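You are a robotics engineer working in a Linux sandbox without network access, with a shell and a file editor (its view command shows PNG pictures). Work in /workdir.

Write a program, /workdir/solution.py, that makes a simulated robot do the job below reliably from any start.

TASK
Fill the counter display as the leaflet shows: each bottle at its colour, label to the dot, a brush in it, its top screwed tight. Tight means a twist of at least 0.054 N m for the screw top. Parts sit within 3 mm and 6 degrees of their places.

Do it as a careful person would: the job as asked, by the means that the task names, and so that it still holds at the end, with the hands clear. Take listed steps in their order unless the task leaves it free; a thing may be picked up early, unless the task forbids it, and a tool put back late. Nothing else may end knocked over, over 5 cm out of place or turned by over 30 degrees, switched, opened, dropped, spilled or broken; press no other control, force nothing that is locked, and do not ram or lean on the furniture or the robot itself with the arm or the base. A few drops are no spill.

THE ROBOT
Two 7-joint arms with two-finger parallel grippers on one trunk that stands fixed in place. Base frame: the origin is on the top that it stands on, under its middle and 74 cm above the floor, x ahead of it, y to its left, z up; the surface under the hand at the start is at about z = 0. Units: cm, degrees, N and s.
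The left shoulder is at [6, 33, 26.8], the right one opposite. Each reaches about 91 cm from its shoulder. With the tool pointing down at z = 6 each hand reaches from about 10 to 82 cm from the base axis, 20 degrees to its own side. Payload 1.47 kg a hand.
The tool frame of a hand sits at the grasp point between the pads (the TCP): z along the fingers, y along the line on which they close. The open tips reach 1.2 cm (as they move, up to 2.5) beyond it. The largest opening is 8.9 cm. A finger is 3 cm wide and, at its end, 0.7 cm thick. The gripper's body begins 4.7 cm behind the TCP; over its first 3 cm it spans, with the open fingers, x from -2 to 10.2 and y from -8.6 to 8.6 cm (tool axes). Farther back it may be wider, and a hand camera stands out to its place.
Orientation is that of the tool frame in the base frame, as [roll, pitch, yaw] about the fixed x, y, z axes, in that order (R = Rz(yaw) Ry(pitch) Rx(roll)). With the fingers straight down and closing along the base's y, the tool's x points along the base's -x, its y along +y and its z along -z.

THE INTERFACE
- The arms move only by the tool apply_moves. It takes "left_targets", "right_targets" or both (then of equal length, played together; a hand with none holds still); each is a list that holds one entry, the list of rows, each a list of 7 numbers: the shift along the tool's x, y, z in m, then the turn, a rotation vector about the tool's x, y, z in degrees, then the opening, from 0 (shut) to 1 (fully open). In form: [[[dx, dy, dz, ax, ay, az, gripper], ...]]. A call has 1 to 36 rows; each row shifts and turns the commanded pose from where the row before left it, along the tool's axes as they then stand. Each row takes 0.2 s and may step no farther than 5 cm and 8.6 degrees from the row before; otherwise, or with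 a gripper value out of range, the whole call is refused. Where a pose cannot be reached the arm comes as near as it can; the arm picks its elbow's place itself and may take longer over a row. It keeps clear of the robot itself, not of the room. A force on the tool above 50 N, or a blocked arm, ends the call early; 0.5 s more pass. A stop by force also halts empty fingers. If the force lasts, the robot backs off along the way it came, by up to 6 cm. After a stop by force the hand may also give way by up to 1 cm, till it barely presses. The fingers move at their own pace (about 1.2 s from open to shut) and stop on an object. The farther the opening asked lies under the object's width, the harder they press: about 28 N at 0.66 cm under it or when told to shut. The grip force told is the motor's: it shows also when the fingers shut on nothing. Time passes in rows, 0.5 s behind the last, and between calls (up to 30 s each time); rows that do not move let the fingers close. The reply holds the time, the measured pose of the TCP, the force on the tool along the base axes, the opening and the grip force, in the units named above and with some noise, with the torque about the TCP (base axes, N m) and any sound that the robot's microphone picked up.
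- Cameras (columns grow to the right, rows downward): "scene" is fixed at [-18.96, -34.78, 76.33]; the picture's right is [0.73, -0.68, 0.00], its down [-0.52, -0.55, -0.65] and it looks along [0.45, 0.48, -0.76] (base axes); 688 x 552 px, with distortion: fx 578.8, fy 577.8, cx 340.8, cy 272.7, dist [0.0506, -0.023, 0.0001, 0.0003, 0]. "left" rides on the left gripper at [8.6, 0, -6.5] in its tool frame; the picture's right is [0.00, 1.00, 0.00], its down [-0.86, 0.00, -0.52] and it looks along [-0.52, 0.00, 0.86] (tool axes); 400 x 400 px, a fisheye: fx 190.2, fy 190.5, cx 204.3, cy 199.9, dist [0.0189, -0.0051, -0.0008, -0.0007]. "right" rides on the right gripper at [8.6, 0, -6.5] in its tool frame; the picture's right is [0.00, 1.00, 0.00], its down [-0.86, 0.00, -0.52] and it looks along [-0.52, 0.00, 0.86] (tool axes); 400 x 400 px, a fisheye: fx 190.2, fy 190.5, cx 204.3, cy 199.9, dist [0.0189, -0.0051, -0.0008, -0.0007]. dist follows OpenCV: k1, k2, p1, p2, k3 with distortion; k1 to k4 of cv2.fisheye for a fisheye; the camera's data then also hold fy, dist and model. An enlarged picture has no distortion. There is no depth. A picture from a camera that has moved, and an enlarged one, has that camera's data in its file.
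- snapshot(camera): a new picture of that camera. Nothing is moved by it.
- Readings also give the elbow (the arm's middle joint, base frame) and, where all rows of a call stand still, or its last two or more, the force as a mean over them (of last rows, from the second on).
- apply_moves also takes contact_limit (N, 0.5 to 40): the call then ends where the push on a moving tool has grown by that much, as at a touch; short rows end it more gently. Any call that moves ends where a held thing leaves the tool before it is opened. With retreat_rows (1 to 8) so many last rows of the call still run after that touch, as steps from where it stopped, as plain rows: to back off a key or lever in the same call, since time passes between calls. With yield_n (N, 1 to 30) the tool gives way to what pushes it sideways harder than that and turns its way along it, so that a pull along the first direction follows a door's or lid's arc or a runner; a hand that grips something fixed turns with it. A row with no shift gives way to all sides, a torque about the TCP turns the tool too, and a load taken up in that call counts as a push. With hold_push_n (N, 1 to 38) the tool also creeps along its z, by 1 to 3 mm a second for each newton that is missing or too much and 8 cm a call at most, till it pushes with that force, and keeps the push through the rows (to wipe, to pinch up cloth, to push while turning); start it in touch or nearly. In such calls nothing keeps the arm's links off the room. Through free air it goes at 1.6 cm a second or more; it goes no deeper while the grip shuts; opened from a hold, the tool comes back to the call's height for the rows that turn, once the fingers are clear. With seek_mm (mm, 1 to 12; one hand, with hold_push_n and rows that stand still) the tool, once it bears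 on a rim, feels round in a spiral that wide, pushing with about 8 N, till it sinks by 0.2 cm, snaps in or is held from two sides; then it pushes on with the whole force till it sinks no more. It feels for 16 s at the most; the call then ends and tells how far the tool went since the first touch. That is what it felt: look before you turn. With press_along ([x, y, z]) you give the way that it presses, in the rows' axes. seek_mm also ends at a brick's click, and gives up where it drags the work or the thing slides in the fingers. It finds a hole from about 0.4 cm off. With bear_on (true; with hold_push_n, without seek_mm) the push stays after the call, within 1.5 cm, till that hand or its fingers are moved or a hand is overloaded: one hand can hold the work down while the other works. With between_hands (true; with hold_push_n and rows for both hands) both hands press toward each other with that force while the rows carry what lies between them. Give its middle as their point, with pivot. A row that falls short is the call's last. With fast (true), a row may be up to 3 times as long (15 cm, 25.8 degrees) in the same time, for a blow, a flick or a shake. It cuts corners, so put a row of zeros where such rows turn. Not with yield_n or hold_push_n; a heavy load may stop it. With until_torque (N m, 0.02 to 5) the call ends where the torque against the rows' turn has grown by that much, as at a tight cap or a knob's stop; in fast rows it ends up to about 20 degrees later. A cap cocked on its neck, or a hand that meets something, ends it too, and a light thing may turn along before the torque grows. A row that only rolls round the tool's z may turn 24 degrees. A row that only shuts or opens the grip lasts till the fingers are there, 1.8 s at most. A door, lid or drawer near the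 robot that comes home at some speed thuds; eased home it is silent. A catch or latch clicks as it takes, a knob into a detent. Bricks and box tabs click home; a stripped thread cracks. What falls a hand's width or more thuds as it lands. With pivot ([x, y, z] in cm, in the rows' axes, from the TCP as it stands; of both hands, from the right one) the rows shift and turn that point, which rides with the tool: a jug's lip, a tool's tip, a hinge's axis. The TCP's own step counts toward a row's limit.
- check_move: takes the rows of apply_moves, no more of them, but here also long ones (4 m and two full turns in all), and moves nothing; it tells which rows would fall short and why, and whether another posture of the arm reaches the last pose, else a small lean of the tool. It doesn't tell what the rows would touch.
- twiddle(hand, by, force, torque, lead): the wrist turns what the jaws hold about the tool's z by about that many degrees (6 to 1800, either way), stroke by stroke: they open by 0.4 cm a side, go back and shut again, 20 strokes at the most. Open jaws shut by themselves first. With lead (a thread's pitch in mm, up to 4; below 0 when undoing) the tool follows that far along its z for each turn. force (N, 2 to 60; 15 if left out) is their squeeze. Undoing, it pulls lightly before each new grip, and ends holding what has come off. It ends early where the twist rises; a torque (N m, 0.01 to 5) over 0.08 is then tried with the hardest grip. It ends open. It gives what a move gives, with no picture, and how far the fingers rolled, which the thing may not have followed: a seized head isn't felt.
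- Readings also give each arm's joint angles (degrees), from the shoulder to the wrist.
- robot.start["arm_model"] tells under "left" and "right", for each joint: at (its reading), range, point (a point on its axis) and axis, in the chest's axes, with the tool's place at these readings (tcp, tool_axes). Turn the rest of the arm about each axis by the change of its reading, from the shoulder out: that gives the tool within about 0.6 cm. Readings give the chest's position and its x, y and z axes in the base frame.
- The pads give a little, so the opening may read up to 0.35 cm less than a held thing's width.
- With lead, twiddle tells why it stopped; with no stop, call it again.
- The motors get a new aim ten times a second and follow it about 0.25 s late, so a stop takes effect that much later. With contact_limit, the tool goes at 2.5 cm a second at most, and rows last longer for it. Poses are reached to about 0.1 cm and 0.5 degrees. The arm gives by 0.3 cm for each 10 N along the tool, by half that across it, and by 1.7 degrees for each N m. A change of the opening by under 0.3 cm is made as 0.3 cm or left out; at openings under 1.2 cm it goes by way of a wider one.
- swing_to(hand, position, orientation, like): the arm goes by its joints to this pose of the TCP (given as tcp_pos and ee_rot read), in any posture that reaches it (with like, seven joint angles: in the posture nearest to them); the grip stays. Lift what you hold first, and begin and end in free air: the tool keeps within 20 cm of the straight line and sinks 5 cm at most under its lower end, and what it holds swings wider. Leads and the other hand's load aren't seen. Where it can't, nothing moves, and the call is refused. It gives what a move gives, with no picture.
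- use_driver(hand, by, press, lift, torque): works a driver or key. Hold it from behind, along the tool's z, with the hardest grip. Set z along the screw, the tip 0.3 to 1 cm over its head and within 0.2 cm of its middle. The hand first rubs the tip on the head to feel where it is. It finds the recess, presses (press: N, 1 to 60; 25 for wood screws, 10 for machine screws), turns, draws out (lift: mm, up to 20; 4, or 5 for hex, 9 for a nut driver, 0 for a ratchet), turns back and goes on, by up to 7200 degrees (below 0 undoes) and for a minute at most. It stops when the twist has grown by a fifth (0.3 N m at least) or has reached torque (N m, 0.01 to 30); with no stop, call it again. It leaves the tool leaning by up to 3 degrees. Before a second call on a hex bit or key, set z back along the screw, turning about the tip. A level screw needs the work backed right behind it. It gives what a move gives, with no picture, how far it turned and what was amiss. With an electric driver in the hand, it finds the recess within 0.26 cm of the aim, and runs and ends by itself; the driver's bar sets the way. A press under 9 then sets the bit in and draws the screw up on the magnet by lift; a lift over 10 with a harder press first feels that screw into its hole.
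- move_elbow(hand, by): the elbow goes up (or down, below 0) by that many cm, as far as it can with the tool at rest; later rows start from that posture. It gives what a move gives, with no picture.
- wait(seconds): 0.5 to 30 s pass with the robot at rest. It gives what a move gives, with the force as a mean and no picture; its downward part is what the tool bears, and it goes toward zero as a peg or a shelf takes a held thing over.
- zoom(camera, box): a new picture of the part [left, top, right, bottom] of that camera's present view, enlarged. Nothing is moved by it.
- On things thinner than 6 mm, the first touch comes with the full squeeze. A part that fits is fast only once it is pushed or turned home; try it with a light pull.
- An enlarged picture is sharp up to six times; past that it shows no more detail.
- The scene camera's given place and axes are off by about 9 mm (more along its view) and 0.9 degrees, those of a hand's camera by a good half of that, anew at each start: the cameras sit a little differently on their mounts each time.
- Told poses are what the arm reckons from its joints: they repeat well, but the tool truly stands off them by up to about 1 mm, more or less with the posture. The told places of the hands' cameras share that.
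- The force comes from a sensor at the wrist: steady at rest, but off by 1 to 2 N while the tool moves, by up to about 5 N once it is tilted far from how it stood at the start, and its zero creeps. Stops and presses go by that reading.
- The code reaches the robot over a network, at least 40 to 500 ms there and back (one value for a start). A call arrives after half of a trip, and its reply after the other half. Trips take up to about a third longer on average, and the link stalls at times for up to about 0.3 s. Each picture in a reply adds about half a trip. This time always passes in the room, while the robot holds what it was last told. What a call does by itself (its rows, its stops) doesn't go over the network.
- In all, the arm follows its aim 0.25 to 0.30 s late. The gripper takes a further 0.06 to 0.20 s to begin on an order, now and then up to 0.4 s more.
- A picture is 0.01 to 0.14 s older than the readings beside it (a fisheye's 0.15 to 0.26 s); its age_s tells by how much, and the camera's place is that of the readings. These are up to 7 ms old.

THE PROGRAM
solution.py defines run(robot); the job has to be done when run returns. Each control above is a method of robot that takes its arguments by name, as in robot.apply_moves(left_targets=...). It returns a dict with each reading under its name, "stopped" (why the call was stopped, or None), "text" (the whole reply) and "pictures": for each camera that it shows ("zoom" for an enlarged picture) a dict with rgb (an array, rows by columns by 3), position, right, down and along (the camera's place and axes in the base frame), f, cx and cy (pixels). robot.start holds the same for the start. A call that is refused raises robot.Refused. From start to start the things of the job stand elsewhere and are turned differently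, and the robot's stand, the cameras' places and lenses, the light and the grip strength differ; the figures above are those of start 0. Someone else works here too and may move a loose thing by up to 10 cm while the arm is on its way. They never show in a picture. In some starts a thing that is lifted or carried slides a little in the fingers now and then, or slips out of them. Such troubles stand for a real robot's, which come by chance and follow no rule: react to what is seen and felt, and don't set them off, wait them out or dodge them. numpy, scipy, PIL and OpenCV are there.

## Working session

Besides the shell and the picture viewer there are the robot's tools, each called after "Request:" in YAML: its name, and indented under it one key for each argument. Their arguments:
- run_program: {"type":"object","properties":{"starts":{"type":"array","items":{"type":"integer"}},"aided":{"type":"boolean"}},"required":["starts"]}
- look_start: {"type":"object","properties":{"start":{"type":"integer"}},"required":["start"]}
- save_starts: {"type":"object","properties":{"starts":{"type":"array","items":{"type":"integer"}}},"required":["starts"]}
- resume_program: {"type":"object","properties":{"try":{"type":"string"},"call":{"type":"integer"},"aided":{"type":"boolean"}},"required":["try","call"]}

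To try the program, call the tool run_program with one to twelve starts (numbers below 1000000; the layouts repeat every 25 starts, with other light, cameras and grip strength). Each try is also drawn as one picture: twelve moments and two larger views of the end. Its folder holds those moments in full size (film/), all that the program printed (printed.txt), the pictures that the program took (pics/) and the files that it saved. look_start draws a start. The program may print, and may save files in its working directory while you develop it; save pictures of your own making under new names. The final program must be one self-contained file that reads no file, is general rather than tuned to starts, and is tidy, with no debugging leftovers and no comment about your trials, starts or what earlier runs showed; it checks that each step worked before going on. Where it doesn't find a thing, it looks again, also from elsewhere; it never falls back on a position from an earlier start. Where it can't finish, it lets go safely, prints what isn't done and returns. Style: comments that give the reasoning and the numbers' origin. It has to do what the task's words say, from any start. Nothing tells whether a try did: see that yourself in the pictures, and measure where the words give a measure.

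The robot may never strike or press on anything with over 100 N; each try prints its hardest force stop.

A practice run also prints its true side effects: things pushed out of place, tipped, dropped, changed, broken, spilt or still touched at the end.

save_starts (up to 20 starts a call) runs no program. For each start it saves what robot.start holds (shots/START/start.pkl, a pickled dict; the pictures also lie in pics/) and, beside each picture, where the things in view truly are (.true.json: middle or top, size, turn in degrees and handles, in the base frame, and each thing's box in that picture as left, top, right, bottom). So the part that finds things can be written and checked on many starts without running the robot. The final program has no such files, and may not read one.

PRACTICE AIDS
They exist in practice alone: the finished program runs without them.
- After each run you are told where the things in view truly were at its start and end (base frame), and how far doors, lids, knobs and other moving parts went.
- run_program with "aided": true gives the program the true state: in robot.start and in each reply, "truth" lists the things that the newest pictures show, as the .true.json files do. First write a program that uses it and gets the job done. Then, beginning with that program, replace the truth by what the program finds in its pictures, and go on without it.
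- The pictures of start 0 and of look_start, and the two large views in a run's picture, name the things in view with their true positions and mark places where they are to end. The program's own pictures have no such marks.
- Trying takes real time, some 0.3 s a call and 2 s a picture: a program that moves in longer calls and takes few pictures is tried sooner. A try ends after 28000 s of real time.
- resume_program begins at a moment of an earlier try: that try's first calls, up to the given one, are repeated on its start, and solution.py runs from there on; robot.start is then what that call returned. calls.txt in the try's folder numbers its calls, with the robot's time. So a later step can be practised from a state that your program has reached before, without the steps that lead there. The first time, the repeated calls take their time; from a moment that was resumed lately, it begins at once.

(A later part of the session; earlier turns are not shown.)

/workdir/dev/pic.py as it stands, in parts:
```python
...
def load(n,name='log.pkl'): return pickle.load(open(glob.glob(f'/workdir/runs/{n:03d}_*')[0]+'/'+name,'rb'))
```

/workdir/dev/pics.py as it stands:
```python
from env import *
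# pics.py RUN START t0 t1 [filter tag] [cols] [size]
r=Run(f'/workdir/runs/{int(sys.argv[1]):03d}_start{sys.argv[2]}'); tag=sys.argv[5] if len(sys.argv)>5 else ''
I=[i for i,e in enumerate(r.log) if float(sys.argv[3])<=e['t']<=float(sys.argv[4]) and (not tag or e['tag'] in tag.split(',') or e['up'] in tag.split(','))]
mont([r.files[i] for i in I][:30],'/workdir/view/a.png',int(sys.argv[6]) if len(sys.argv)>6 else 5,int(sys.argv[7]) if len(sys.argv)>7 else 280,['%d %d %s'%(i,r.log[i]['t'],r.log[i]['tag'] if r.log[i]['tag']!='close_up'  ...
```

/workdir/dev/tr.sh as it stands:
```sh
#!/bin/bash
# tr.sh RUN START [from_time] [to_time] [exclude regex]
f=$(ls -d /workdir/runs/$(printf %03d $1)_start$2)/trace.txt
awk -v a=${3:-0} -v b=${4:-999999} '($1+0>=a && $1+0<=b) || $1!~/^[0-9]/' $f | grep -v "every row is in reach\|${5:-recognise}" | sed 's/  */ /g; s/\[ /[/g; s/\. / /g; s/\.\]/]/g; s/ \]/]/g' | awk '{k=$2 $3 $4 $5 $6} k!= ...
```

```bash
cd /workdir; awk '$1>=975' runs/022_start9/trace.txt | grep "creep\|stroke\|TROUBLE\|feel" | awk '{ if($2=="creep") printf "%d:%s ",$3,$4; else print "\n" substr($0,1,60) " ... " substr($0,length($0)-30)}' | head -20; echo; dev/tr.sh 22 9 1134 | grep -v "confirm\|marks" | head -20; python3 - <<'E'
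import pickle,glob
S=pickle.load(open(glob.glob('/workdir/runs/022_start9/state_trouble_1066.pkl')[0],'rb')); print({k:v for k,v in S['readings'].items() if 'right' in k or k in('stopped',)}); print(S['readings']['text'][:900])
E
grep -n "twiddle" dev/e*.py | head -5
```

```text
227:0.01 232:-0.0 237:0.01 242:0.01 247:0.01 252:0.01 257:0.01 262:0.0 267:-0.0 272:0.01 277:0.0 282:0.01 287:0.01 292:0.0 297:0.0 302:0.01 307:0.01 312:0.01 317:0.0 322:0.01 327:0.01 332:0.0 337:-0.0 342:0.01 347:0.01 352:0.0 357:0.01 362:0.01 367:0.01 372:0.01 377:0.0 382:0.01 387:0.0 392:0.01 397:0.02 402:0.01 407:-0.0 412:0.01 417:0.01 422:0.01 427:0.01 432:-0.0 437:0.01 
1067 TROUBLE the top doesn't get tight ... OUBLE the top doesn't get tight

1078 feel top 0.0 0.0 0.75 [ 0.01  0.04 -0.75] [0.3 0.3 0.1] ... 0.01  0.04 -0.75] [0.3 0.3 0.1]

1081 feel top -0.12 0.0 0.74 [-0.02  0.   -0.74] [0.4 0.2 0. ... 0.02  0.   -0.74] [0.4 0.2 0.1]

1085 feel top 0.12 0.0 0.8 [ 0.03 -0.02 -0.8 ] [0.1 0.3 0.2] ... 0.03 -0.02 -0.8 ] [0.1 0.3 0.2]

1088 feel top 0.0 -0.12 0.72 [-0.05  0.12 -0.72] [ 0.2  0.6  ... 5  0.12 -0.72] [ 0.2  0.6 -0.8]

1092 feel top 0.0 0.12 0.79 [ 0.   -0.   -0.79] [0.  0.5 0.4 ... 0.   -0.   -0.79] [0.  0.5 0.4]

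1096 feel top -0.24 0.0 0.78 [-0.01  0.01 -0.78] [ 0.3 -0.1  ... 1  0.01 -0.78] [ 0.3 -0.1  0.3]

1099 feel top 0.24 0.0 0.81 [-0.    0.06 -0.81] [0.1 0.4 0.3 ... 0.    0.06 -0.81] [0.1 0.4 0.3]

1103 feel top -0.12 -0.12 -0.18 [-0.04  0.07  0.18] [0.7 0.5 ... 0.04  0.07  0.18] [0.7 0.5 0.6]

1108 stroke 270 265.66 stopped in row 13 (right hand): the t ... red one -0.0 [0.4 0.7 0.2] 8.79

1134 TROUBLE no hand can take the top
1160 TAKE card 0 [37.64 -7.78 6.1] left 1.31 lean 0.03 [52 11 -0 111 0 58 -57]
1174 gripped card left 0.16 [-0.01 -0.1 0.02]
1176 INSERT 0.66 [48 -30 0 147 0 63 -127]
1181 dots [1, 2, 3, 4] [-0.04 -0.03 0] -0.02
1190 corner 0.0 -0.33 [-0.2 1.7 -0.3] [-0.22 -0.07 0]
1192 wall [-0.3 1.7 -0.1] [-0.26 -0.06 -0.01]
1194 level stopped in row 8 (left hand): the force on the tool changed by as much as was asked; the commanded pose now lies on the row's line, as far 
1198 wall [0.1 1.9 -0.5] [-0.13 -0.11 -0.02]
1201 level stopped in row 12 (left hand): the force on the tool changed by as much as was asked; the commanded pose now lies on the row's line, as far
1205 wall [4 2.9 1.6] [-0.07 -0.49 0.01]
1208 level stopped in row 8 (left hand): the force on the tool changed by as much as was asked; the commanded pose now lies on the row's line, as far 
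1210 TROUBLE the card doesn't go down into the slot
1210 INSERT 0.54 [48 -30 0 147 0 63 -127]
1213 dots [1, 2, 3, 4] [-0.02 -0 0] -0.01
1221 corner 0.0 0.26 [-0.6 1.6 0.4] [-0.24 -0.1 0]
1226 corner -0.07 -0.35 [-0.8 1.3 0.2] [-0.2 -0.14 -0.01]
1228 wall [-0.7 1.7 0.1] [-0.17 -0.13 0]
1232 level None [-0.7 1.4 -0.4] [-0.22 -0.13 0] [0.3 -0 -0.11]
1235 card down 0.21 [-1.3 2.1 1.2] [-0.22 -0.18 0.02]
{'stopped': None, 'right_tcp_pos': [34.11, 14.25, 9.08], 'right_ee_rot': [-179.8, -0.2, 45.6], 'right_wrist_force': [0.4, 0.4, -0.3], 'right_mean force': [0.48, 0.82, -0.27], 'right_ft_torque': [-0.1, 0.05, 0.01], 'right_gripper_width': 1.88, 'right_finger_force': 27.9, 'right_joint angles': [68.6, 24.7, -10.3, 108.4, 6.1, 47.1, 9.5], 'right_elbow': [12.98, -17.6, 51.31], "right joints allow a turn about the tool's z of": [190.0, -220.0]}
time: 1066.6
left_tcp_pos: [26.35, 24.81, 106.41]
left_ee_rot: [-0.6, -65.1, 158.8]
left_wrist_force: [-0.7, 1.6, 0.8]
left_mean force: [-0.58, 1.58, 0.77]
left_ft_torque: [0.13, 0.1, -0.15]
left_gripper_width: 2.2
left_finger_force: 0.0
left_joint angles: [21.9, -25.0, 0.0, 54.9, 0.1, 35.2, -0.3]
left_elbow: [-1.09, 35.81, 55.59]
right_tcp_pos: [34.11, 14.25, 9.08]
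right_ee_rot: [-179.8, -0.2, 45.6]
right_wrist_force: [0.4, 0.4, -0.3]
right_mean force: [0.48, 0.82, -0.27]
right_ft_torque: [-0.1, 0.05, 0.01]
right_gripper_width: 1.88
right_finger_force: 27.9
right_joint angles: [68.6, 24.7, -10.3, 108.4, 6.1, 47.1, 9.5]
right_elbow: [12.98, -17.6, 51.31]
right joints allow a turn about the tool's z of: [190.0, -220.0]
chest position: [0.01, -0.02, 26.79]
chest axes: [[1.0, 0.0, 0.0], [0.0, 1.0, 0.0], [0.0, 0.0, 1.0]]
dev/e4.py:21:        r=x.upd(robot.twiddle(hand=h,by=90,force=15,torque=.07,lead=3)); x.show(h,'tw'); tr(held(x,h,'tw',3),'screw top',pk)
```

```bash
cd /workdir; grep -ln "card" dev/e*.py | tr '\n' ' '; for f in $(grep -ln "card" dev/e*.py | sort -V | tail -2); do echo "== $f"; cut -c1-260 $f | tail -22; done; grep -l "card" runs/0*/printed.txt | tr '\n' ' '
```

```text
dev/e1.py dev/e10.py dev/e13.py dev/e8.py dev/e9.py == dev/e10.py
def run(robot):
    robot.start.setdefault('pictures',{})
    L=Link(robot); t0=time.time()
    for s in('left','right'): L.readings['pictures'].setdefault(s,robot.snapshot(camera=s)['pictures'][s])
    h=Hand(L,'right'); h.asked=0
    yaw=-84.9; D=vec(19.93,-.94,0); s=D+level(yaw+90)*7.49+UP*11.6; S=Pose(s,tool_down(yaw+180)); h.move(S.raised(3))
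    def tr():
        t=robot.zoom(camera='right',box=[170,70,236,136])['truth']; return [(x['centre'],x['yaw'],x['tilt']) for x in t if x['name'] in('header card','counter display')]
    def sh(tag,st): print(tag,L.readings['time'],S.local(h.pose.p).round(2),h.reading('ee_rot').tolist(),h.reading('wrist_force'),bool(st),tr())
    def up(): h.move(h.aim.raised(13.9-h.aim.p[2]),step=.5)
    for dx,dy,dw in[(0,0,0),(.06,0,0),(-.06,0,0),(.12,0,0),(-.12,0,0),(.2,0,0),(-.2,0,0)]:
        P=S@Pose([dx,dy,0],rot('z',dw)); h.move(P.raised(3.2),P.raised(2.1),step=1)
        sh((dx,dy,dw),h.move(P.raised(1),step=.15,contact_limit=3)); up()
    corner=Pose([8,0,11.1])
    for dy,dw in[(0,.7),(0,-.7),(.04,0),(-.04,0),(.08,0),(-.08,0),(0,1.5)]:
        C=S@corner@Pose([0,dy,0],rot('z',dw))
        def at(z,tilt,back=0): return (C@Pose([-back,0,0],rot('y',tilt))).raised(z)@corner.inverse()
        h.move(at(3.2,-4,.4),at(2.1,-4,.4),step=1); st=h.move(at(1.1,-4,.4),step=.12,contact_limit=3); sh(('corner',dy,dw),st)
        if not st:
            st=h.move(at(1.1,-4,0),at(1.1,0),step=.1,angle=.5,contact_limit=3); sh('  level',st)
        up()
    print(time.time()-t0)
== dev/e13.py
        for x,dy in[(46,8),(46,34),(22,36)]: dbg(x,dy,bool(E.overview(x,y+s*dy,hands=[h])))
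        dbg(bool(E.overview(12,s*14,hands=[h])))
    dbg(room.sides)
    T=room.things; T.append(Thing('display',D)); TM=TableMap(E.survey)
    for k in('rack','rest'): T.append(Thing(k,TM.find_block(k,T)))
    T.append(Thing('card',T[-1].pose.raised(.6)))
    room.furniture=Furniture(E.survey,T)
    S=TM.spots(T)[:13]; dbg(np.array([s for s,_ in S]))
    def view(c,az,el,rad=5,skip=()):
        cams=[]
        for e,d in itertools.product((90,70,50,35),(20,27)):
            for a in (range(0,360,30) if e<90 else [0]):
                v=level(a)*np.cos(np.radians(e))+UP*np.sin(np.radians(e)); w=level(az)*np.cos(np.radians(el))+UP*np.sin(np.radians(el))
                cams.append((np.degrees(np.arccos(min(1,v@w)))/12+(d-20)/10,c+d*v))
        h=E.look_from(cams,c,skip)
        if h is None: dbg('no view',c); return az
        h.zoom(c,rad); return heading(h.pose.at(h.mount.place)-c)
    view(T[1].pose.p+UP*5.5,0,90,9,[T[1]]); view(T[2].pose.p+UP*1.8,0,90,12,T[2:4]); view(T[2].pose.p+UP*6,180,50,12,T[2:4]); view(T[2].pose.p+UP*6,0,70,12,T[2:4])
    for s,p in sorted(S,key=lambda s:s[1][1]):
        c=p+UP*1.7; dbg('spot',s,p)
        view(c,0,90); a=view(c,heading(vec(28,y,0)-c)+70,45); view(c,a+180,45)
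run=_finish(main)
runs/005_start13/printed.txt runs/013_start13/printed.txt runs/020_start14/printed.txt runs/020_start3/printed.txt runs/022_start14/printed.txt runs/022_start3/printed.txt runs/022_start9/printed.txt 
```

```bash
cd /workdir/dev; python3 pics.py 22 9 1150 1300 "" 4 380
```

```text
(no output)
```

View /workdir/view/a.png

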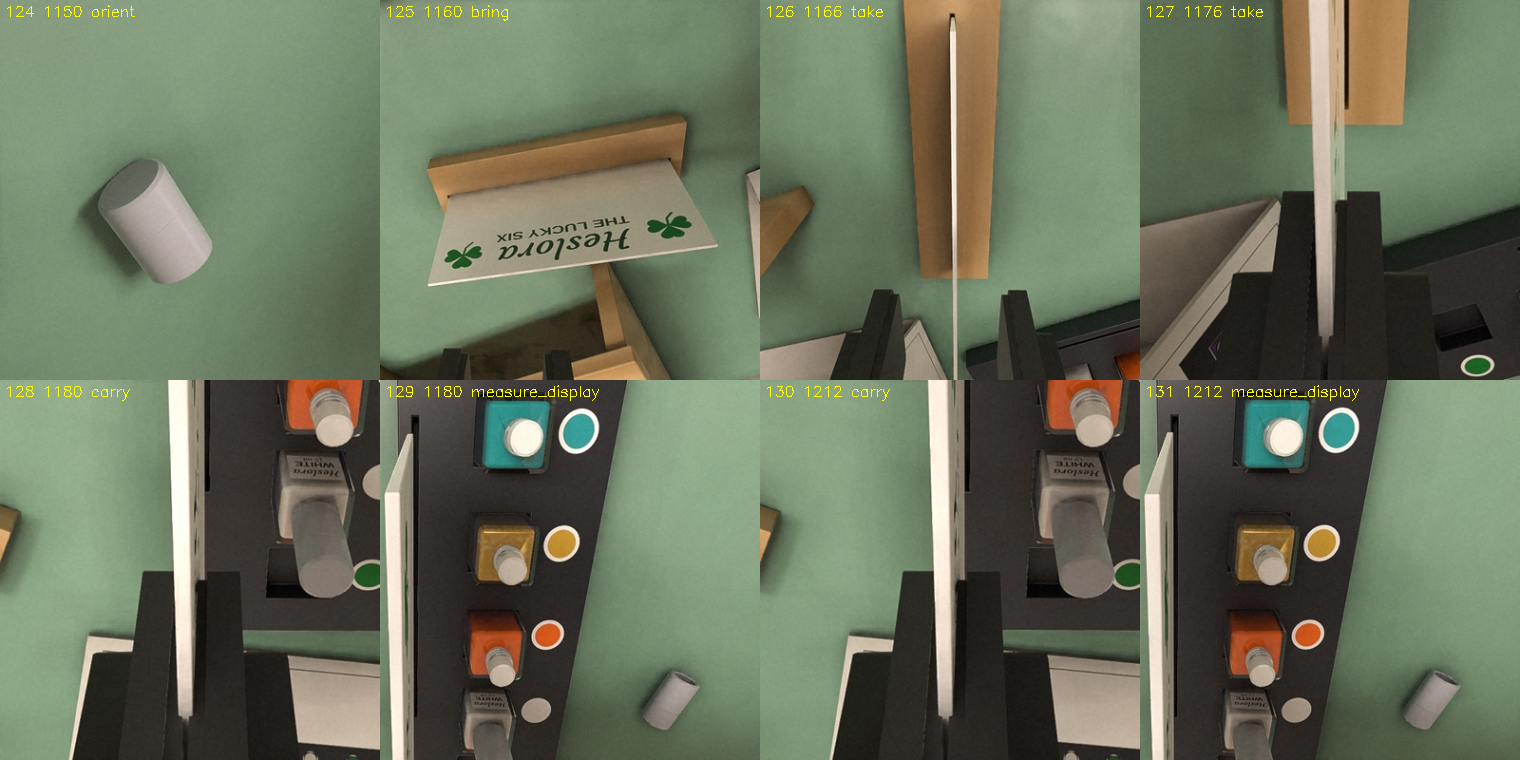

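```bash
cd /workdir; ls runs | tr '\n' ' ' | cut -c1-600; echo; for r in 012 013 014 015; do for d in runs/${r}_*; do echo == $d; tail -14 $d/printed.txt | cut -c1-210; done; done 2>/dev/null | head -64
```

```text
002_start1 004_start14 005_start13 006_start13 007_start13 008_start13 009_start13 010_start13 011_start13 012_start13 013_start13 014_start13 015_start13 016_start13 017_start0 017_start21 017_start5 018_start0 018_start13 018_start20 018_start24 018_start5 018_start6 019_start13 019_start17 019_start20 019_start21 019_start24 019_start3 019_start5 019_start9 020_start0 020_start14 020_start3 020_start9 021_start0 021_start3 022_start0 022_start14 022_start3 022_start9 

== runs/012_start13
[-0.   -0.01 -0.  ] [29.99, -28.03, 19.94] [-180.0, 0.0, 89.7] 60.2
[0.   0.   0.01] [29.96, -28.05, 19.04] [-180.0, 0.0, 89.7] 61.4
[-0.   -0.   -0.01] [30.03, -28.02, 19.98] [-180.0, 0.0, 89.7] 62.5
[0.03 0.02 0.  ] [31.99, -24.96, 20.02] [-180.0, 0.1, 89.7] 63.7
[-0.03 -0.02 -0.  ] [30.0, -27.97, 19.95] [-180.0, 0.0, 89.7] 65.0
ry [30.0, -27.97, 19.95] [-180.0, 0.0, 89.7] 65.9
ry [30.01, -27.98, 19.94] [-179.9, -0.5, 90.3] 66.9
ry [30.01, -27.98, 19.95] [-179.9, -0.5, 90.2] 67.8
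ry [30.01, -27.98, 19.94] [-179.9, -0.5, 90.2] 68.8
swing [ 25. -42.  -0. 154.  -0.  69.  25.] [-0.3 -0.1  0.1  0.1  0.2  0.1 -0.2] [-0.04  0.05  0.01] 4.2
   TRUE screw top {'centre': [12.5, 21.7, 1.7], 'yaw': -62.0, 'tilt': 0, 'foot_top_z': [0.0, 3.4]}
swing [ 72. -43.  -0. 154.  -0.  69.  72.] [-2.7 -0.2  2.4  0.1  1.7  0.1 -1.5] [-0.02  0.05 -0.  ] 2.1
   TRUE screw top {'centre': [12.5, 10.0, 1.0], 'yaw': 140.0, 'tilt': 90, 'foot_top_z': [0.0, 1.9]}
22.612717866897583
== runs/013_start13
   TRUE {'name': 'screw top', 'centre': [34.0, 8.0, 1.7], 'yaw': -80.0, 'tilt': 0, 'foot_top_z': [0.0, 3.4]}
   TRUE {'name': 'screw top', 'centre': [34.0, 8.0, 1.7], 'yaw': -80.0, 'tilt': 0, 'foot_top_z': [0.0, 3.4]}
   TRUE {'name': 'screw top', 'centre': [34.0, 8.0, 1.7], 'yaw': -80.0, 'tilt': 0, 'foot_top_z': [0.0, 3.4]}
q [-20. -50.  -0. 127.  -0. 103. -20.]
q [  6. -34.  -0. 150.  -0.  65. -86.]
   TRUE {'name': 'header card', 'centre': [35.6, -29.7, 6.1], 'yaw': -88.0, 'tilt': 1, 'foot_top_z': [0.6, 11.6]}
down 62.1 [ 35.62 -29.7   11.69] [-1.798e+02  1.000e-01  9.180e+01] [ 0.  -0.3  0. ] [ 0.05  0.   -0.01] 2.48 
grip 64.0 [ 35.65 -29.69  11.71] [180.    0.2  91.9] [0.2 0.  0.1] [ 0.   -0.02  0.01] 0.16 
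lift 68.0 [ 35.61 -29.71  15.8 ] [-1.799e+02  1.000e-01  9.180e+01] [-0.1  0.  -0.3] [-0.01 -0.01 -0.01] 0.16 
   TRUE {'name': 'header card', 'centre': [35.6, -29.7, 10.2], 'yaw': -88.0, 'tilt': 0, 'foot_top_z': [4.7, 15.7]}
hover 71.9 [27.22 -0.27 13.98] [-179.9   -0.2   95.1] [ 0.  -0.1 -0.2] [ 0.02  0.01 -0.01] 0.16 
   TRUE {'name': 'header card', 'centre': [27.2, -0.2, 8.4], 'yaw': -85.0, 'tilt': 0, 'foot_top_z': [2.9, 13.9]}
   TRUE {'name': 'header card', 'centre': [27.2, -0.2, 8.4], 'yaw': -85.0, 'tilt': 0, 'foot_top_z': [2.9, 13.9]}
28.080509424209595
== runs/014_start13
(0, -0.12, 0) [-0.   -0.12 -1.69] [-1.799e+02  1.000e-01  9.500e+01] [-0.1 -0.3  0.4] [0.   0.02 0.  ] True [([23.2, -0.6, 1.1], -85.0, 0), ([27.1, -0.3, 7.7], -85.0, 0)]
(0, 0.2, 0) [-0.04  0.24 -1.68] [-1.799e+02  1.000e-01  9.500e+01] [-0.2 -0.2  0.3] [-0.01  0.    0.  ] True [([23.2, -0.6, 1.1], -85.0, 0), ([27.5, -0.3, 7.7], -85.0, 0)]
(0, -0.2, 0) [-0.04 -0.2  -1.69] [-1.799e+02  1.000e-01  9.500e+01] [-0.3 -0.5  0.3] [ 0.03 -0.02  0.  ] True [([23.2, -0.6, 1.1], -85.0, 0), ([27.1, -0.3, 7.7], -85.0, 0)]
(0.1, 0, 0) [ 0.07 -0.02 -1.68] [-1.799e+02  1.000e-01  9.500e+01] [ 0.  -0.1  0.8] [-0.01  0.03  0.  ] True [([23.2, -0.6, 1.1], -85.0, 0), ([27.2, -0.2, 7.7], -85.0, 0)]
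(-0.1, 0, 0) [-0.12 -0.01 -1.69] [-1.799e+02  1.000e-01  9.500e+01] [ 0.  -0.6  0.5] [0.02 0.02 0.  ] True [([23.2, -0.6, 1.1], -85.0, 0), ([27.3, -0.3, 7.7], -85.0, 0)]
(0.2, 0, 0) [ 0.18 -0.01 -1.69] [-1.799e+02  1.000e-01  9.500e+01] [-0.2  0.1  0.3] [-0.04 -0.03  0.  ] True [([23.2, -0.6, 1.1], -85.0, 0), ([27.2, -0.1, 7.7], -85.0, 0)]
(-0.2, 0, 0) [-0.19  0.04 -1.69] [-1.799e+02  1.000e-01  9.500e+01] [ 0.  -0.1  0.4] [0.   0.02 0.  ] True [([23.2, -0.6, 1.1], -85.0, 0), ([27.3, -0.4, 7.7], -85.0, 0)]
(0.35, 0, 0) [ 0.36  0.   -1.69] [-1.799e+02  1.000e-01  9.500e+01] [-0.1 -0.1  0.7] [ 0.   -0.01  0.  ] True [([23.2, -0.6, 1.1], -85.0, 0), ([27.2, 0.1, 7.7], -85.0, 0)]
(-0.35, 0, 0) [-0.32  0.02 -1.71] [-1.799e+02  1.000e-01  9.500e+01] [-0.2 -0.4  0.6] [0. 0. 0.] True [([23.2, -0.6, 1.1], -85.0, 0), ([27.3, -0.6, 7.7], -85.0, 0)]
(0, 0, 0.5) [-0.06  0.02 -1.7 ] [-1.799e+02  1.000e-01  9.450e+01] [ 0.1 -0.6  0.8] [ 0.    0.03 -0.01] True [([23.2, -0.6, 1.1], -85.0, 0), ([27.3, -0.3, 7.7], -85.0, 0)]
(0, 0, -0.5) [-0.04 -0.01 -1.69] [-1.799e+02  1.000e-01  9.550e+01] [-0.1 -0.1  0.7] [-0.03  0.02 -0.01] True [([23.2, -0.6, 1.1], -85.0, 0), ([27.3, -0.3, 7.7], -85.0, 0)]
(0, 0, 1) [-0.02  0.03 -1.69] [-1.80e+02  1.00e-01  9.42e+01] [-0.1 -0.5  0.5] [ 0.01  0.   -0.01] True [([23.2, -0.6, 1.1], -85.0, 0), ([27.3, -0.2, 7.7], -86.0, 0)]
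(0, 0, -1) [ 0.   -0.06 -1.7 ] [179.8   0.   96.1] [-0.1  0.   0.1] [-0.06  0.   -0.01] True [([23.2, -0.6, 1.1], -85.0, 0), ([27.2, -0.2, 7.7], -84.0, 0)]
47.618619441986084
== runs/015_start13
(-0.06, 0, 0) 86.2 [-0.09 -0.1  -1.71] [-179.9, 0.1, 95.0] [ 0.  -0.3  0.6] True [([23.2, -0.6, 1.1], -85.0, 0), ([27.3, -0.3, 7.7], -85.0, 0)]
(0.12, 0, 0) 91.3 [ 0.1  -0.12 -1.7 ] [-179.9, 0.1, 95.0] [-0.2 -0.2  0.6] True [([23.2, -0.6, 1.1], -85.0, 0), ([27.2, -0.1, 7.7], -85.0, 0)]
(-0.12, 0, 0) 96.5 [-0.14 -0.09 -1.68] [-179.9, 0.1, 95.0] [-0.3 -0.1  0.6] True [([23.2, -0.6, 1.1], -85.0, 0), ([27.3, -0.4, 7.7], -85.0, 0)]
(0.2, 0, 0) 101.5 [ 0.16 -0.11 -1.69] [-179.9, 0.1, 95.0] [-0.1 -0.1  0.7] True [([23.2, -0.6, 1.1], -85.0, 0), ([27.3, -0.1, 7.7], -85.0, 0)]
(-0.2, 0, 0) 106.6 [-0.2  -0.11 -1.69] [-179.9, 0.1, 95.0] [-0.1 -0.5  0.5] True [([23.2, -0.6, 1.1], -85.0, 0), ([27.3, -0.4, 7.7], -85.0, 0)]
('corner', 0, 1) 111.4 [ 0.4  -0.27 -2.48] [-179.9, 3.7, 94.2] [-0.2  0.   0.3] True [([23.2, -0.6, 1.1], -85.0, 0), ([27.1, -0.2, 8.2], -86.0, 4)]
('corner', 0, -1) 116.2 [ 0.38 -0.02 -2.52] [-179.9, 4.1, 96.1] [ 0.  -0.3  0.3] True [([23.2, -0.6, 1.1], -85.0, 0), ([27.4, -0.2, 8.2], -84.0, 4)]
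('corner', 0.06, 0) 120.8 [ 0.42 -0.07 -2.51] [-179.9, 4.0, 95.4] [-0.1 -0.1  0.7] True [([23.2, -0.6, 1.1], -85.0, 0), ([27.3, -0.2, 8.2], -85.0, 4)]
('corner', -0.06, 0) 125.5 [ 0.43 -0.18 -2.5 ] [-179.9, 4.0, 95.4] [-0.1  0.1  0.3] True [([23.2, -0.6, 1.1], -85.0, 0), ([27.2, -0.2, 8.2], -85.0, 4)]
('seek', 0.15, 0.15) 145.6 [-0.28 -0.   -1.39] [179.6, -2.4, 95.3] [-0.1 -2.3  7.2] False [([23.2, -0.6, 1.1], -85.0, 0), ([27.4, -0.1, 7.1], -85.0, 4)]
['chest position: [-0.01, 0.0, 26.79]', 'chest axes: [[1.0, 0.0, 0.0001], [0.0, 1.0, 0.0], [-0.0001, 0.0, 1.0]]']
('seek', -0.1, -0.2) 165.8 [-0.12 -0.25 -1.96] [179.3, 0.8, 98.3] [1.2 0.  7.5] False [([23.2, -0.6, 1.1], -85.0, 0), ([27.3, -0.4, 7.7], -82.0, 1)]
['chest position: [-0.01, 0.0, 26.79]', 'chest axes: [[1.0, 0.0, 0.0001], [0.0, 1.0, 0.0], [-0.0001, 0.0, 1.0]]']
52.13459348678589
```

```bash
cd /workdir; ls; wc -l src/*.py dev/*.py | tail -60; cat src/00_head.py src/10_geometry.py src/15_things.py
```

```text
dev
pics
runs
shots
solution.py
src
start0
view
    61 src/65_map.py
   148 src/66_close.py
   202 src/70_eyes.py
   140 src/80_plan.py
   221 src/85_work.py
   160 src/90_job.py
     9 dev/build.py
    28 dev/e1.py
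    23 dev/e10.py
    22 dev/e11.py
    15 dev/e12.py
    33 dev/e13.py
    26 dev/e14.py
    22 dev/e2.py
    24 dev/e3.py
    22 dev/e4.py
    20 dev/e5.py
    19 dev/e6.py
    28 dev/e7.py
    31 dev/e8.py
    15 dev/e9.py
     5 dev/ed.py
    38 dev/env.py
    13 dev/kin0.py
    17 dev/mont.py
   120 dev/p1.py
     3 dev/p2.py
    45 dev/p3.py
    60 dev/p4.py
    32 dev/pic.py
     5 dev/pics.py
    52 dev/t1.py
    22 dev/t10.py
    16 dev/t11.py
     6 dev/t12.py
    26 dev/t13.py
    14 dev/t14.py
    26 dev/t15.py
     9 dev/t16.py
    16 dev/t17.py
    21 dev/t18.py
    28 dev/t19.py
    17 dev/t2.py
    11 dev/t20.py
    15 dev/t21.py
    13 dev/t3.py
    25 dev/t4.py
    28 dev/t5.py
     9 dev/t6.py
     7 dev/t7.py
     7 dev/t8.py
    26 dev/t9.py
    14 dev/u1.py
    21 dev/u2.py
    36 dev/u3.py
    25 dev/u4.py
     9 dev/u5.py
    54 dev/wrap.py
    67 dev/xlib.py
  3444 total
"""Fill the counter display: six bottles, their brushes, their tops, then the header card.

Units are cm, degrees, N and N m, in the base frame unless a name says otherwise.
"""

import copy
import heapq
import itertools
from functools import cached_property

import cv2
import numpy as np
from scipy import ndimage
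from scipy.optimize import least_squares, linear_sum_assignment
from scipy.spatial.transform import Rotation


class Trouble(Exception):
    """A step didn't go as planned; the job looks again and makes a new plan."""


class Refusal(Trouble):
    """The robot refused a call, and nothing has moved."""


class Missing(Trouble):
    """A thing isn't where it was; it is likely to be near a place."""

    def __init__(self, thing, near):
        super().__init__(f"a {thing.kind} isn't where it was")
        self.thing, self.near = thing, near


# ======================================================================================
# Geometry
# ======================================================================================

UP = np.array([0.0, 0.0, 1.0])


def vec(*numbers):
    return np.array(numbers, float)


def norm(v):
    return np.linalg.norm(v, axis=-1)


def unit(v):
    return v / np.maximum(norm(v), 1e-9)[..., None]


def wrap(degrees):
    return (degrees + 180.0) % 360.0 - 180.0


def heading(v):
    return float(np.degrees(np.arctan2(v[1], v[0])))


def level(yaw):
    """The level unit vector with this heading."""
    return vec(np.cos(np.radians(yaw)), np.sin(np.radians(yaw)), 0.0)


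def rot(axis, degrees):
    """The turn about the x, y or z axis; an array of angles gives an array of matrices."""
    a = np.radians(degrees)
    k = "xyz".index(axis)
    i, j = (k + 1) % 3, (k + 2) % 3
    R = np.zeros(np.shape(a) + (3, 3))
    R[..., k, k] = 1.0
    R[..., i, i] = R[..., j, j] = np.cos(a)
    R[..., j, i] = np.sin(a)
    R[..., i, j] = -np.sin(a)
    return R


def turn(rotvec):
    return Rotation.from_rotvec(rotvec, degrees=True).as_matrix()


def rotvec(R):
    return Rotation.from_matrix(R).as_rotvec(degrees=True)


def tool_down(yaw, tilt=0.0, roll=0.0):
    """Fingers down, the camera's side toward the heading yaw.

    A positive tilt leans the tool about its closing line so that the camera rises.
    """
    return rot("z", yaw) @ np.diag([1.0, -1.0, -1.0]) @ rot("y", tilt) @ rot("x", roll)


class Pose:
    """A frame: its place p and its axes, the columns of R."""

    def __init__(self, p=(0, 0, 0), R=None):
        self.p = np.array(p, float)
        self.R = np.eye(3) if R is None else np.array(R, float)

    def __matmul__(self, other):
        return Pose(self.at(other.p), self.R @ other.R)

    def inverse(self):
        return Pose(-self.p @ self.R, self.R.T)

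    def at(self, points):
        return np.asarray(points, float) @ self.R.T + self.p

    def local(self, points):
        return (np.asarray(points, float) - self.p) @ self.R

    def shifted(self, by):
        return Pose(self.p + by, self.R)

    def raised(self, by):
        return self.shifted(UP * by)

    def toward(self, other, share):
        return Pose(self.p + share * (other.p - self.p),
                    self.R @ turn(share * rotvec(self.R.T @ other.R)))

    def gap(self, other):
        """The distance and the angle to another pose."""
        return float(norm(other.p - self.p)), float(norm(rotvec(self.R.T @ other.R)))

    @property
    def yaw(self):
        return heading(self.R[:, 0])


def upright(p, yaw=0.0):
    return Pose(p, rot("z", yaw))


def along_path(poses, step=2.5, angle=12.0):
    """The poses with others filled in, so that no step is longer than given."""
    out = [poses[0]]
    for a, b in zip(poses, poses[1:]):
        distance, turned = a.gap(b)
        n = int(max(1, np.ceil(distance / step), np.ceil(turned / angle)))
        out += [a.toward(b, (i + 1) / n) for i in range(n)]
    return out


def grid(*axes):
    """All points with these x, y and z values, indexed in that order."""
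    return np.stack(np.meshgrid(*axes, indexing="ij"), axis=-1).astype(float)


def box_corners(size):
    return grid(*[(-side / 2, side / 2) for side in size]).reshape(-1, 3)


class Solids:
    """Boxes as (pose, size, rounding); the rounding of their upright edges makes cylinders."""

    def __init__(self, boxes):
        self.axes = np.hstack([pose.R for pose, _, _ in boxes])
        self.offset = np.hstack([pose.p @ pose.R for pose, _, _ in boxes])
        self.half = np.array([size for _, size, _ in boxes], float) / 2
        self.rounding = np.array([rounding for _, _, rounding in boxes], float)

    def distance(self, points):
        """From each point to the nearest box; negative inside one."""
        local = points @ self.axes - self.offset
        d = np.abs(local.reshape(points.shape[:-1] + self.half.shape)) - self.half
        dx, dy, dz = d[..., 0] + self.rounding, d[..., 1] + self.rounding, d[..., 2]
        side = (np.sqrt(np.maximum(dx, 0) ** 2 + np.maximum(dy, 0) ** 2)
                + np.minimum(np.maximum(dx, dy), 0) - self.rounding)
        return (np.sqrt(np.maximum(side, 0) ** 2 + np.maximum(dz, 0) ** 2)
                + np.minimum(np.maximum(side, dz), 0)).min(axis=-1)


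# ======================================================================================
# The things of the job. Their sizes were measured in enlarged pictures.
# ======================================================================================

# Each thing's frame has its origin under its middle and z along its upright axis. A
# bottle's label and the card's print face -y. The display's origin lies under the middle
# of its row of dots, which runs along x; the pockets and the slot lie behind it, at +y.
DISPLAY_TOP = 2.2
DOT_RADIUS = 0.9
DOTS = vec(*[(5.0 * (k - 2.5), 0.0, DISPLAY_TOP) for k in range(6)])
POCKETS = DOTS + (0.0, 3.2, -1.0)   # the middles of their floors
SLOT = vec(0.0, 7.5, 0.6)
RACK_TOP = 5.0
RACK_HOLES = vec(*[(3.5 * i, 4.0 * j, 0.8) for i in (-1, 0, 1) for j in (-0.5, 0.5)])

BOTTLE_WIDTH, BOTTLE_HEIGHT = 2.8, 4.9
TOP_WIDTH, TOP_LENGTH = 1.9, 3.4
HEAD_WIDTH, BRUSH_LENGTH = 1.2, 5.2
CARD_LENGTH, CARD_THICKNESS, CARD_HEIGHT = 16.0, 0.2, 11.0

# Boxes as (middle, size, rounding of the upright edges).
SHAPES = {
    "display": [((0, 3.3, 1.1), (32, 10, DISPLAY_TOP), 0)],
    "rack": [((0, 0, 2.5), (11.5, 8, RACK_TOP), 0)],
    "rest": [((0, 0, 0.9), (18, 4, 1.8), 0)],
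    "card": [((0, 0, 5.5), (CARD_LENGTH, CARD_THICKNESS, CARD_HEIGHT), 0)],
    "bottle": [((0, 0, 1.85), (BOTTLE_WIDTH, BOTTLE_WIDTH, 3.7), 0.3),
               ((0, 0, 4.3), (1.4, 1.4, 1.2), 0.7)],
    "brush": [((0, 0, 4.7), (HEAD_WIDTH, HEAD_WIDTH, 1.0), 0.6),
              ((0, 0, 2.1), (0.4, 0.4, 4.2), 0.2)],
    "top": [((0, 0, 1.7), (TOP_WIDTH, TOP_WIDTH, TOP_LENGTH), 0.95)],
}

# Balls (x, y, z, radius) that cover a thing while it is carried.
LOAD_BALLS = {
    "card": [(x, 0, z, 1.0) for x in np.linspace(-7.3, 7.3, 7) for z in (0.8, 4, 7, 10.2)],
    "bottle": [(0, 0, 1.7, 2.3), (0, 0, 4.2, 0.9)],
    "brush": [(0, 0, z, 0.6) for z in (0.5, 2, 3.4, 4.7)],
    "top": [(0, 0, 1.0, 1.3), (0, 0, 2.4, 1.3)],
}


class Thing:
    def __init__(self, kind, pose, base=None):
        self.kind, self.pose = kind, pose
        self.base = base        # the rack, rest or display in which it sits
        self.home = None        # the number of its pocket, once it is in the display
        self.colour = None
        self.troubles = 0
        # How plainly each side shows its label or open end (see MARKS); NaN till it is seen.
        self.marks = np.full({"bottle": 4, "top": 2}.get(kind, 1), np.nan)

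    @property
    def is_upright(self):
        return self.pose.R[2, 2] > 0.9

    @property
    def is_oriented(self):
        return self.marks[0] >= 1 or not np.isnan(self.marks[1:]).any()

    def boxes(self):
        return [(self.pose @ Pose(middle), size, rounding)
                for middle, size, rounding in SHAPES[self.kind]]

    @property
    def middle(self):
        return self.pose.at(SHAPES[self.kind][0][0])
```

```bash
cd /workdir; cat src/30_arm.py
```

```text
# ======================================================================================
# The arms' shape and reach
# ======================================================================================

# The joints' axes and the links' lengths of arm_model with all joints at zero. The left
# arm is the mirror image of the right one.
JOINT_AXES = "zyzyzyz"
UPPER_ARM = vec(5.25, 0, 29.3)
FOREARM = vec(-7.75, 0, 34.25)
WRIST_TO_TCP = vec(-7.6, 0, 24.68)
TOOL_AT_ZERO = np.diag([-1.0, -1.0, 1.0])
FULL_OPENING = 8.88

# Balls (x, y, z, radius) that cover the links, read off side views of the arm. Links 1
# to 3 count from the shoulder, link 4 from the elbow, links 5 and 6 from the wrist.
LINK_BALLS = {
    1: [(0, -1.5, -11, 4.7), (0, -5, -5, 4.0), (0, -5, 0, 4.7), (0, 1, 0, 4.7)],
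    2: [(0, 8.5, 0, 4.7), (0, 8.5, 7, 4.3), (0, 4, 12, 4.7), (0, 0, 16, 4.6)],
    3: [(1, 1.5, 22, 4.5), (5.25, 5, 29.3, 4.3), (5.25, -1, 29.3, 4.3)],
    4: [(0, -7.5, 0, 4.4), (-4.5, -6, 5.5, 4.3), (-7.75, -1, 11, 4.4)],
    5: [(0, 0, -16, 4.0), (0, -2.5, -11, 3.8), (0, -6, -5.5, 3.2), (0, -5.5, 0, 3.8)],
    6: [(0, 0, 0, 3.9), (-7.6, 0, -0.8, 3.9), (-4, 0, 2.5, 3.9), (-7.6, 0, 5, 3.9)],
}
BALL_LINK = np.array([link for link, balls in LINK_BALLS.items() for _ in balls])
BALLS = np.array([ball for balls in LINK_BALLS.values() for ball in balls], float)

# The gripper's body, its camera and the box on its back, in the tool frame.
BODY_BALLS = np.array(
    [(0, y, -6.6, 2.5) for y in (-3, 0, 3)] + [(0, y, -10, 3.2) for y in (-2.2, 2.2)]
    + [(0, y, -14.5, 3.9) for y in (-1, 1)]
    + [(9.3, 0, -8.1, 2.3), (5.5, 0, -11.3, 1.2), (-4.5, 0, -10, 2.3)], float)
FINGER_BALLS = 28   # so many of hand_balls() belong to the fingers


def tip_reach(opening):
    """How far the tips stand beyond the TCP: they swing on links of 5.5 cm."""
    return np.sqrt(5.5 ** 2 - (opening / 2 - 0.85) ** 2) - 3.0


def hand_balls(opening):
    """Balls that cover the hand: pads (3.1 by 0.7 cm), the bars behind them, the links."""
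    tip, y = tip_reach(opening), opening / 2
    finger = [(x, y + 0.35, tip - back, 0.36)
              for x in (-1.2, 0, 1.2) for back in (0.36, 1.7, 3.2)]
    finger += [(0, y + 0.7, tip - 1.6, 0.8), (0, y + 0.7, tip - 3.0, 0.8),
               (0, y + 1.2, tip - 4.6, 1.5), (0, y + 3.0, tip - 5.9, 1.0),
               (0, 5.0 + 0.62 * y, -3.6 - 0.7 * y, 1.0)]
    finger = np.array(finger, float)
    return np.vstack([finger, finger * (1, -1, 1, 1), BODY_BALLS])


class Kinematics:
    """Forward and inverse kinematics of one arm, on arrays of postures in degrees."""

    def __init__(self, start, side):
        model = start["arm_model"][side]
        self.shoulder = vec(*start["chest position"]) + model["point"][0]
        self.range = np.array(model["range"], float)
        self.mirror = np.diag([1.0, -1.0 if side == "left" else 1.0, 1.0])

    def chain(self, q):
        """Each link's origin and axes, and the TCP, for a right arm at the origin."""
        R, origin, links = np.eye(3), np.zeros((len(q), 3)), []
        for joint, axis in enumerate(JOINT_AXES):
            if joint in (3, 4, 6):
                origin = origin + R @ {3: UPPER_ARM, 4: FOREARM, 6: WRIST_TO_TCP}[joint]
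            R = R @ rot(axis, q[:, joint])
            links.append((origin, R))
        return links

    def forward(self, q):
        """The TCP's places, the tool's axes and the middles of the links' balls."""
        links = self.chain(q)
        middles = [origin[:, None] + BALLS[BALL_LINK == link, :3] @ R.swapaxes(1, 2)
                   for link, (origin, R) in enumerate(links, start=1)]
        tcp, R = links[-1]
        return (tcp @ self.mirror + self.shoulder,
                self.mirror @ R @ TOOL_AT_ZERO @ self.mirror,
                np.concatenate(middles, axis=1) @ self.mirror + self.shoulder)

    def pose(self, q):
        p, R, _ = self.forward(q[None])
        return Pose(p[0], R[0])

    def follow(self, q, pose, rounds=3):
        """Where postures go for a pose nearby: the robot takes the least joint motion.

        Those that don't get there come back as NaN.
        """
        p = (pose.p - self.shoulder) @ self.mirror
        R7 = self.mirror @ pose.R @ self.mirror @ TOOL_AT_ZERO
        for _ in range(rounds):
            links = self.chain(q)
            tcp, R = links[-1]
            axes = np.stack([R[:, :, "xyz".index(axis)]
                             for axis, (_, R) in zip(JOINT_AXES, links)], axis=1)
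            arms = tcp[:, None] - np.stack([origin for origin, _ in links], axis=1)
            J = np.concatenate([np.cross(axes, arms), 30 * axes], axis=2)   # 30 cm a radian
            error = np.hstack([p - tcp, 15 * np.cross(R, R7[None], axis=1).sum(axis=2)])
            weights = np.linalg.solve(J.swapaxes(1, 2) @ J + 0.1 * np.eye(6), error[..., None])
            q = q + np.degrees(J @ weights)[..., 0]
        return np.where(norm(error)[:, None] < 0.3, q, np.nan)

    def inverse(self, pose):
        """Postures for a pose, always in the same order; NaN where one doesn't exist.

        The spare joint is spent on the side of the tool to which the wrist stands off.
        That fixes the wrist and so the elbow's angle; the forearm has to be square to
        the sixth axis, which leaves two swivels, each with two shoulder postures.
        """
        p = self.mirror @ (pose.p - self.shoulder)
        R7 = self.mirror @ pose.R @ self.mirror @ TOOL_AT_ZERO
        q7 = wrap(np.arange(0.0, 360.0, 6.0) - heading(-p @ R7))
        R6 = R7 @ rot("z", -q7)
        wrist = p - R6 @ WRIST_TO_TCP
        a, b = norm(UPPER_ARM), norm(FOREARM)
        with np.errstate(invalid="ignore"):
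            q4 = np.degrees(np.arccos(UPPER_ARM @ FOREARM / (a * b))
                            + np.arccos((norm(wrist) ** 2 - a * a - b * b) / (2 * a * b)))
            bend = rot("y", q4)
            line0 = unit(UPPER_ARM + bend @ FOREARM)
            across0 = np.cross([0.0, 1.0, 0.0], line0)
            line, axis6 = unit(wrist), R6[:, :, 1]
            lean = np.sum(line * axis6, axis=1)
            square = axis6 - lean[:, None] * line
            share = (-lean * np.sum(bend[:, :, 2] * line0, axis=1)
                     / (np.sum(bend[:, :, 2] * across0, axis=1) * norm(square)))[:, None]
            rest = np.sqrt(1 - share ** 2) * np.cross(unit(square), line)
        frame0 = np.stack([line0, across0, np.cross(line0, across0)], axis=1)
        postures = []
        for across in (share * unit(square) + rest, share * unit(square) - rest):
            R3 = np.stack([line, across, np.cross(line, across)], axis=2) @ frame0
            R56 = (R3 @ bend).swapaxes(1, 2) @ R6
            q5 = np.degrees(np.arctan2(-R56[:, 0, 1], R56[:, 1, 1]))
            q6 = wrap(np.degrees(np.arctan2(-R56[:, 2, 0], R56[:, 2, 2])) - 40) + 40
            for s in (1, -1):
                q1 = np.degrees(np.arctan2(s * R3[:, 1, 2], s * R3[:, 0, 2]))
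                q2 = s * np.degrees(np.arccos(np.clip(R3[:, 2, 2], -1, 1)))
                q3 = np.degrees(np.arctan2(s * R3[:, 2, 1], -s * R3[:, 2, 0]))
                postures.append(np.stack([q1, q2, q3, q4, q5, q6, q7], axis=1))
        return np.concatenate(postures)

    def slack(self, q):
        """Degrees left to the nearest joint limit; negative for a posture that is NaN."""
        left = np.minimum(q - self.range[:, 0], self.range[:, 1] - q)
        return np.nan_to_num(left, nan=-1.0).min(axis=-1)
```

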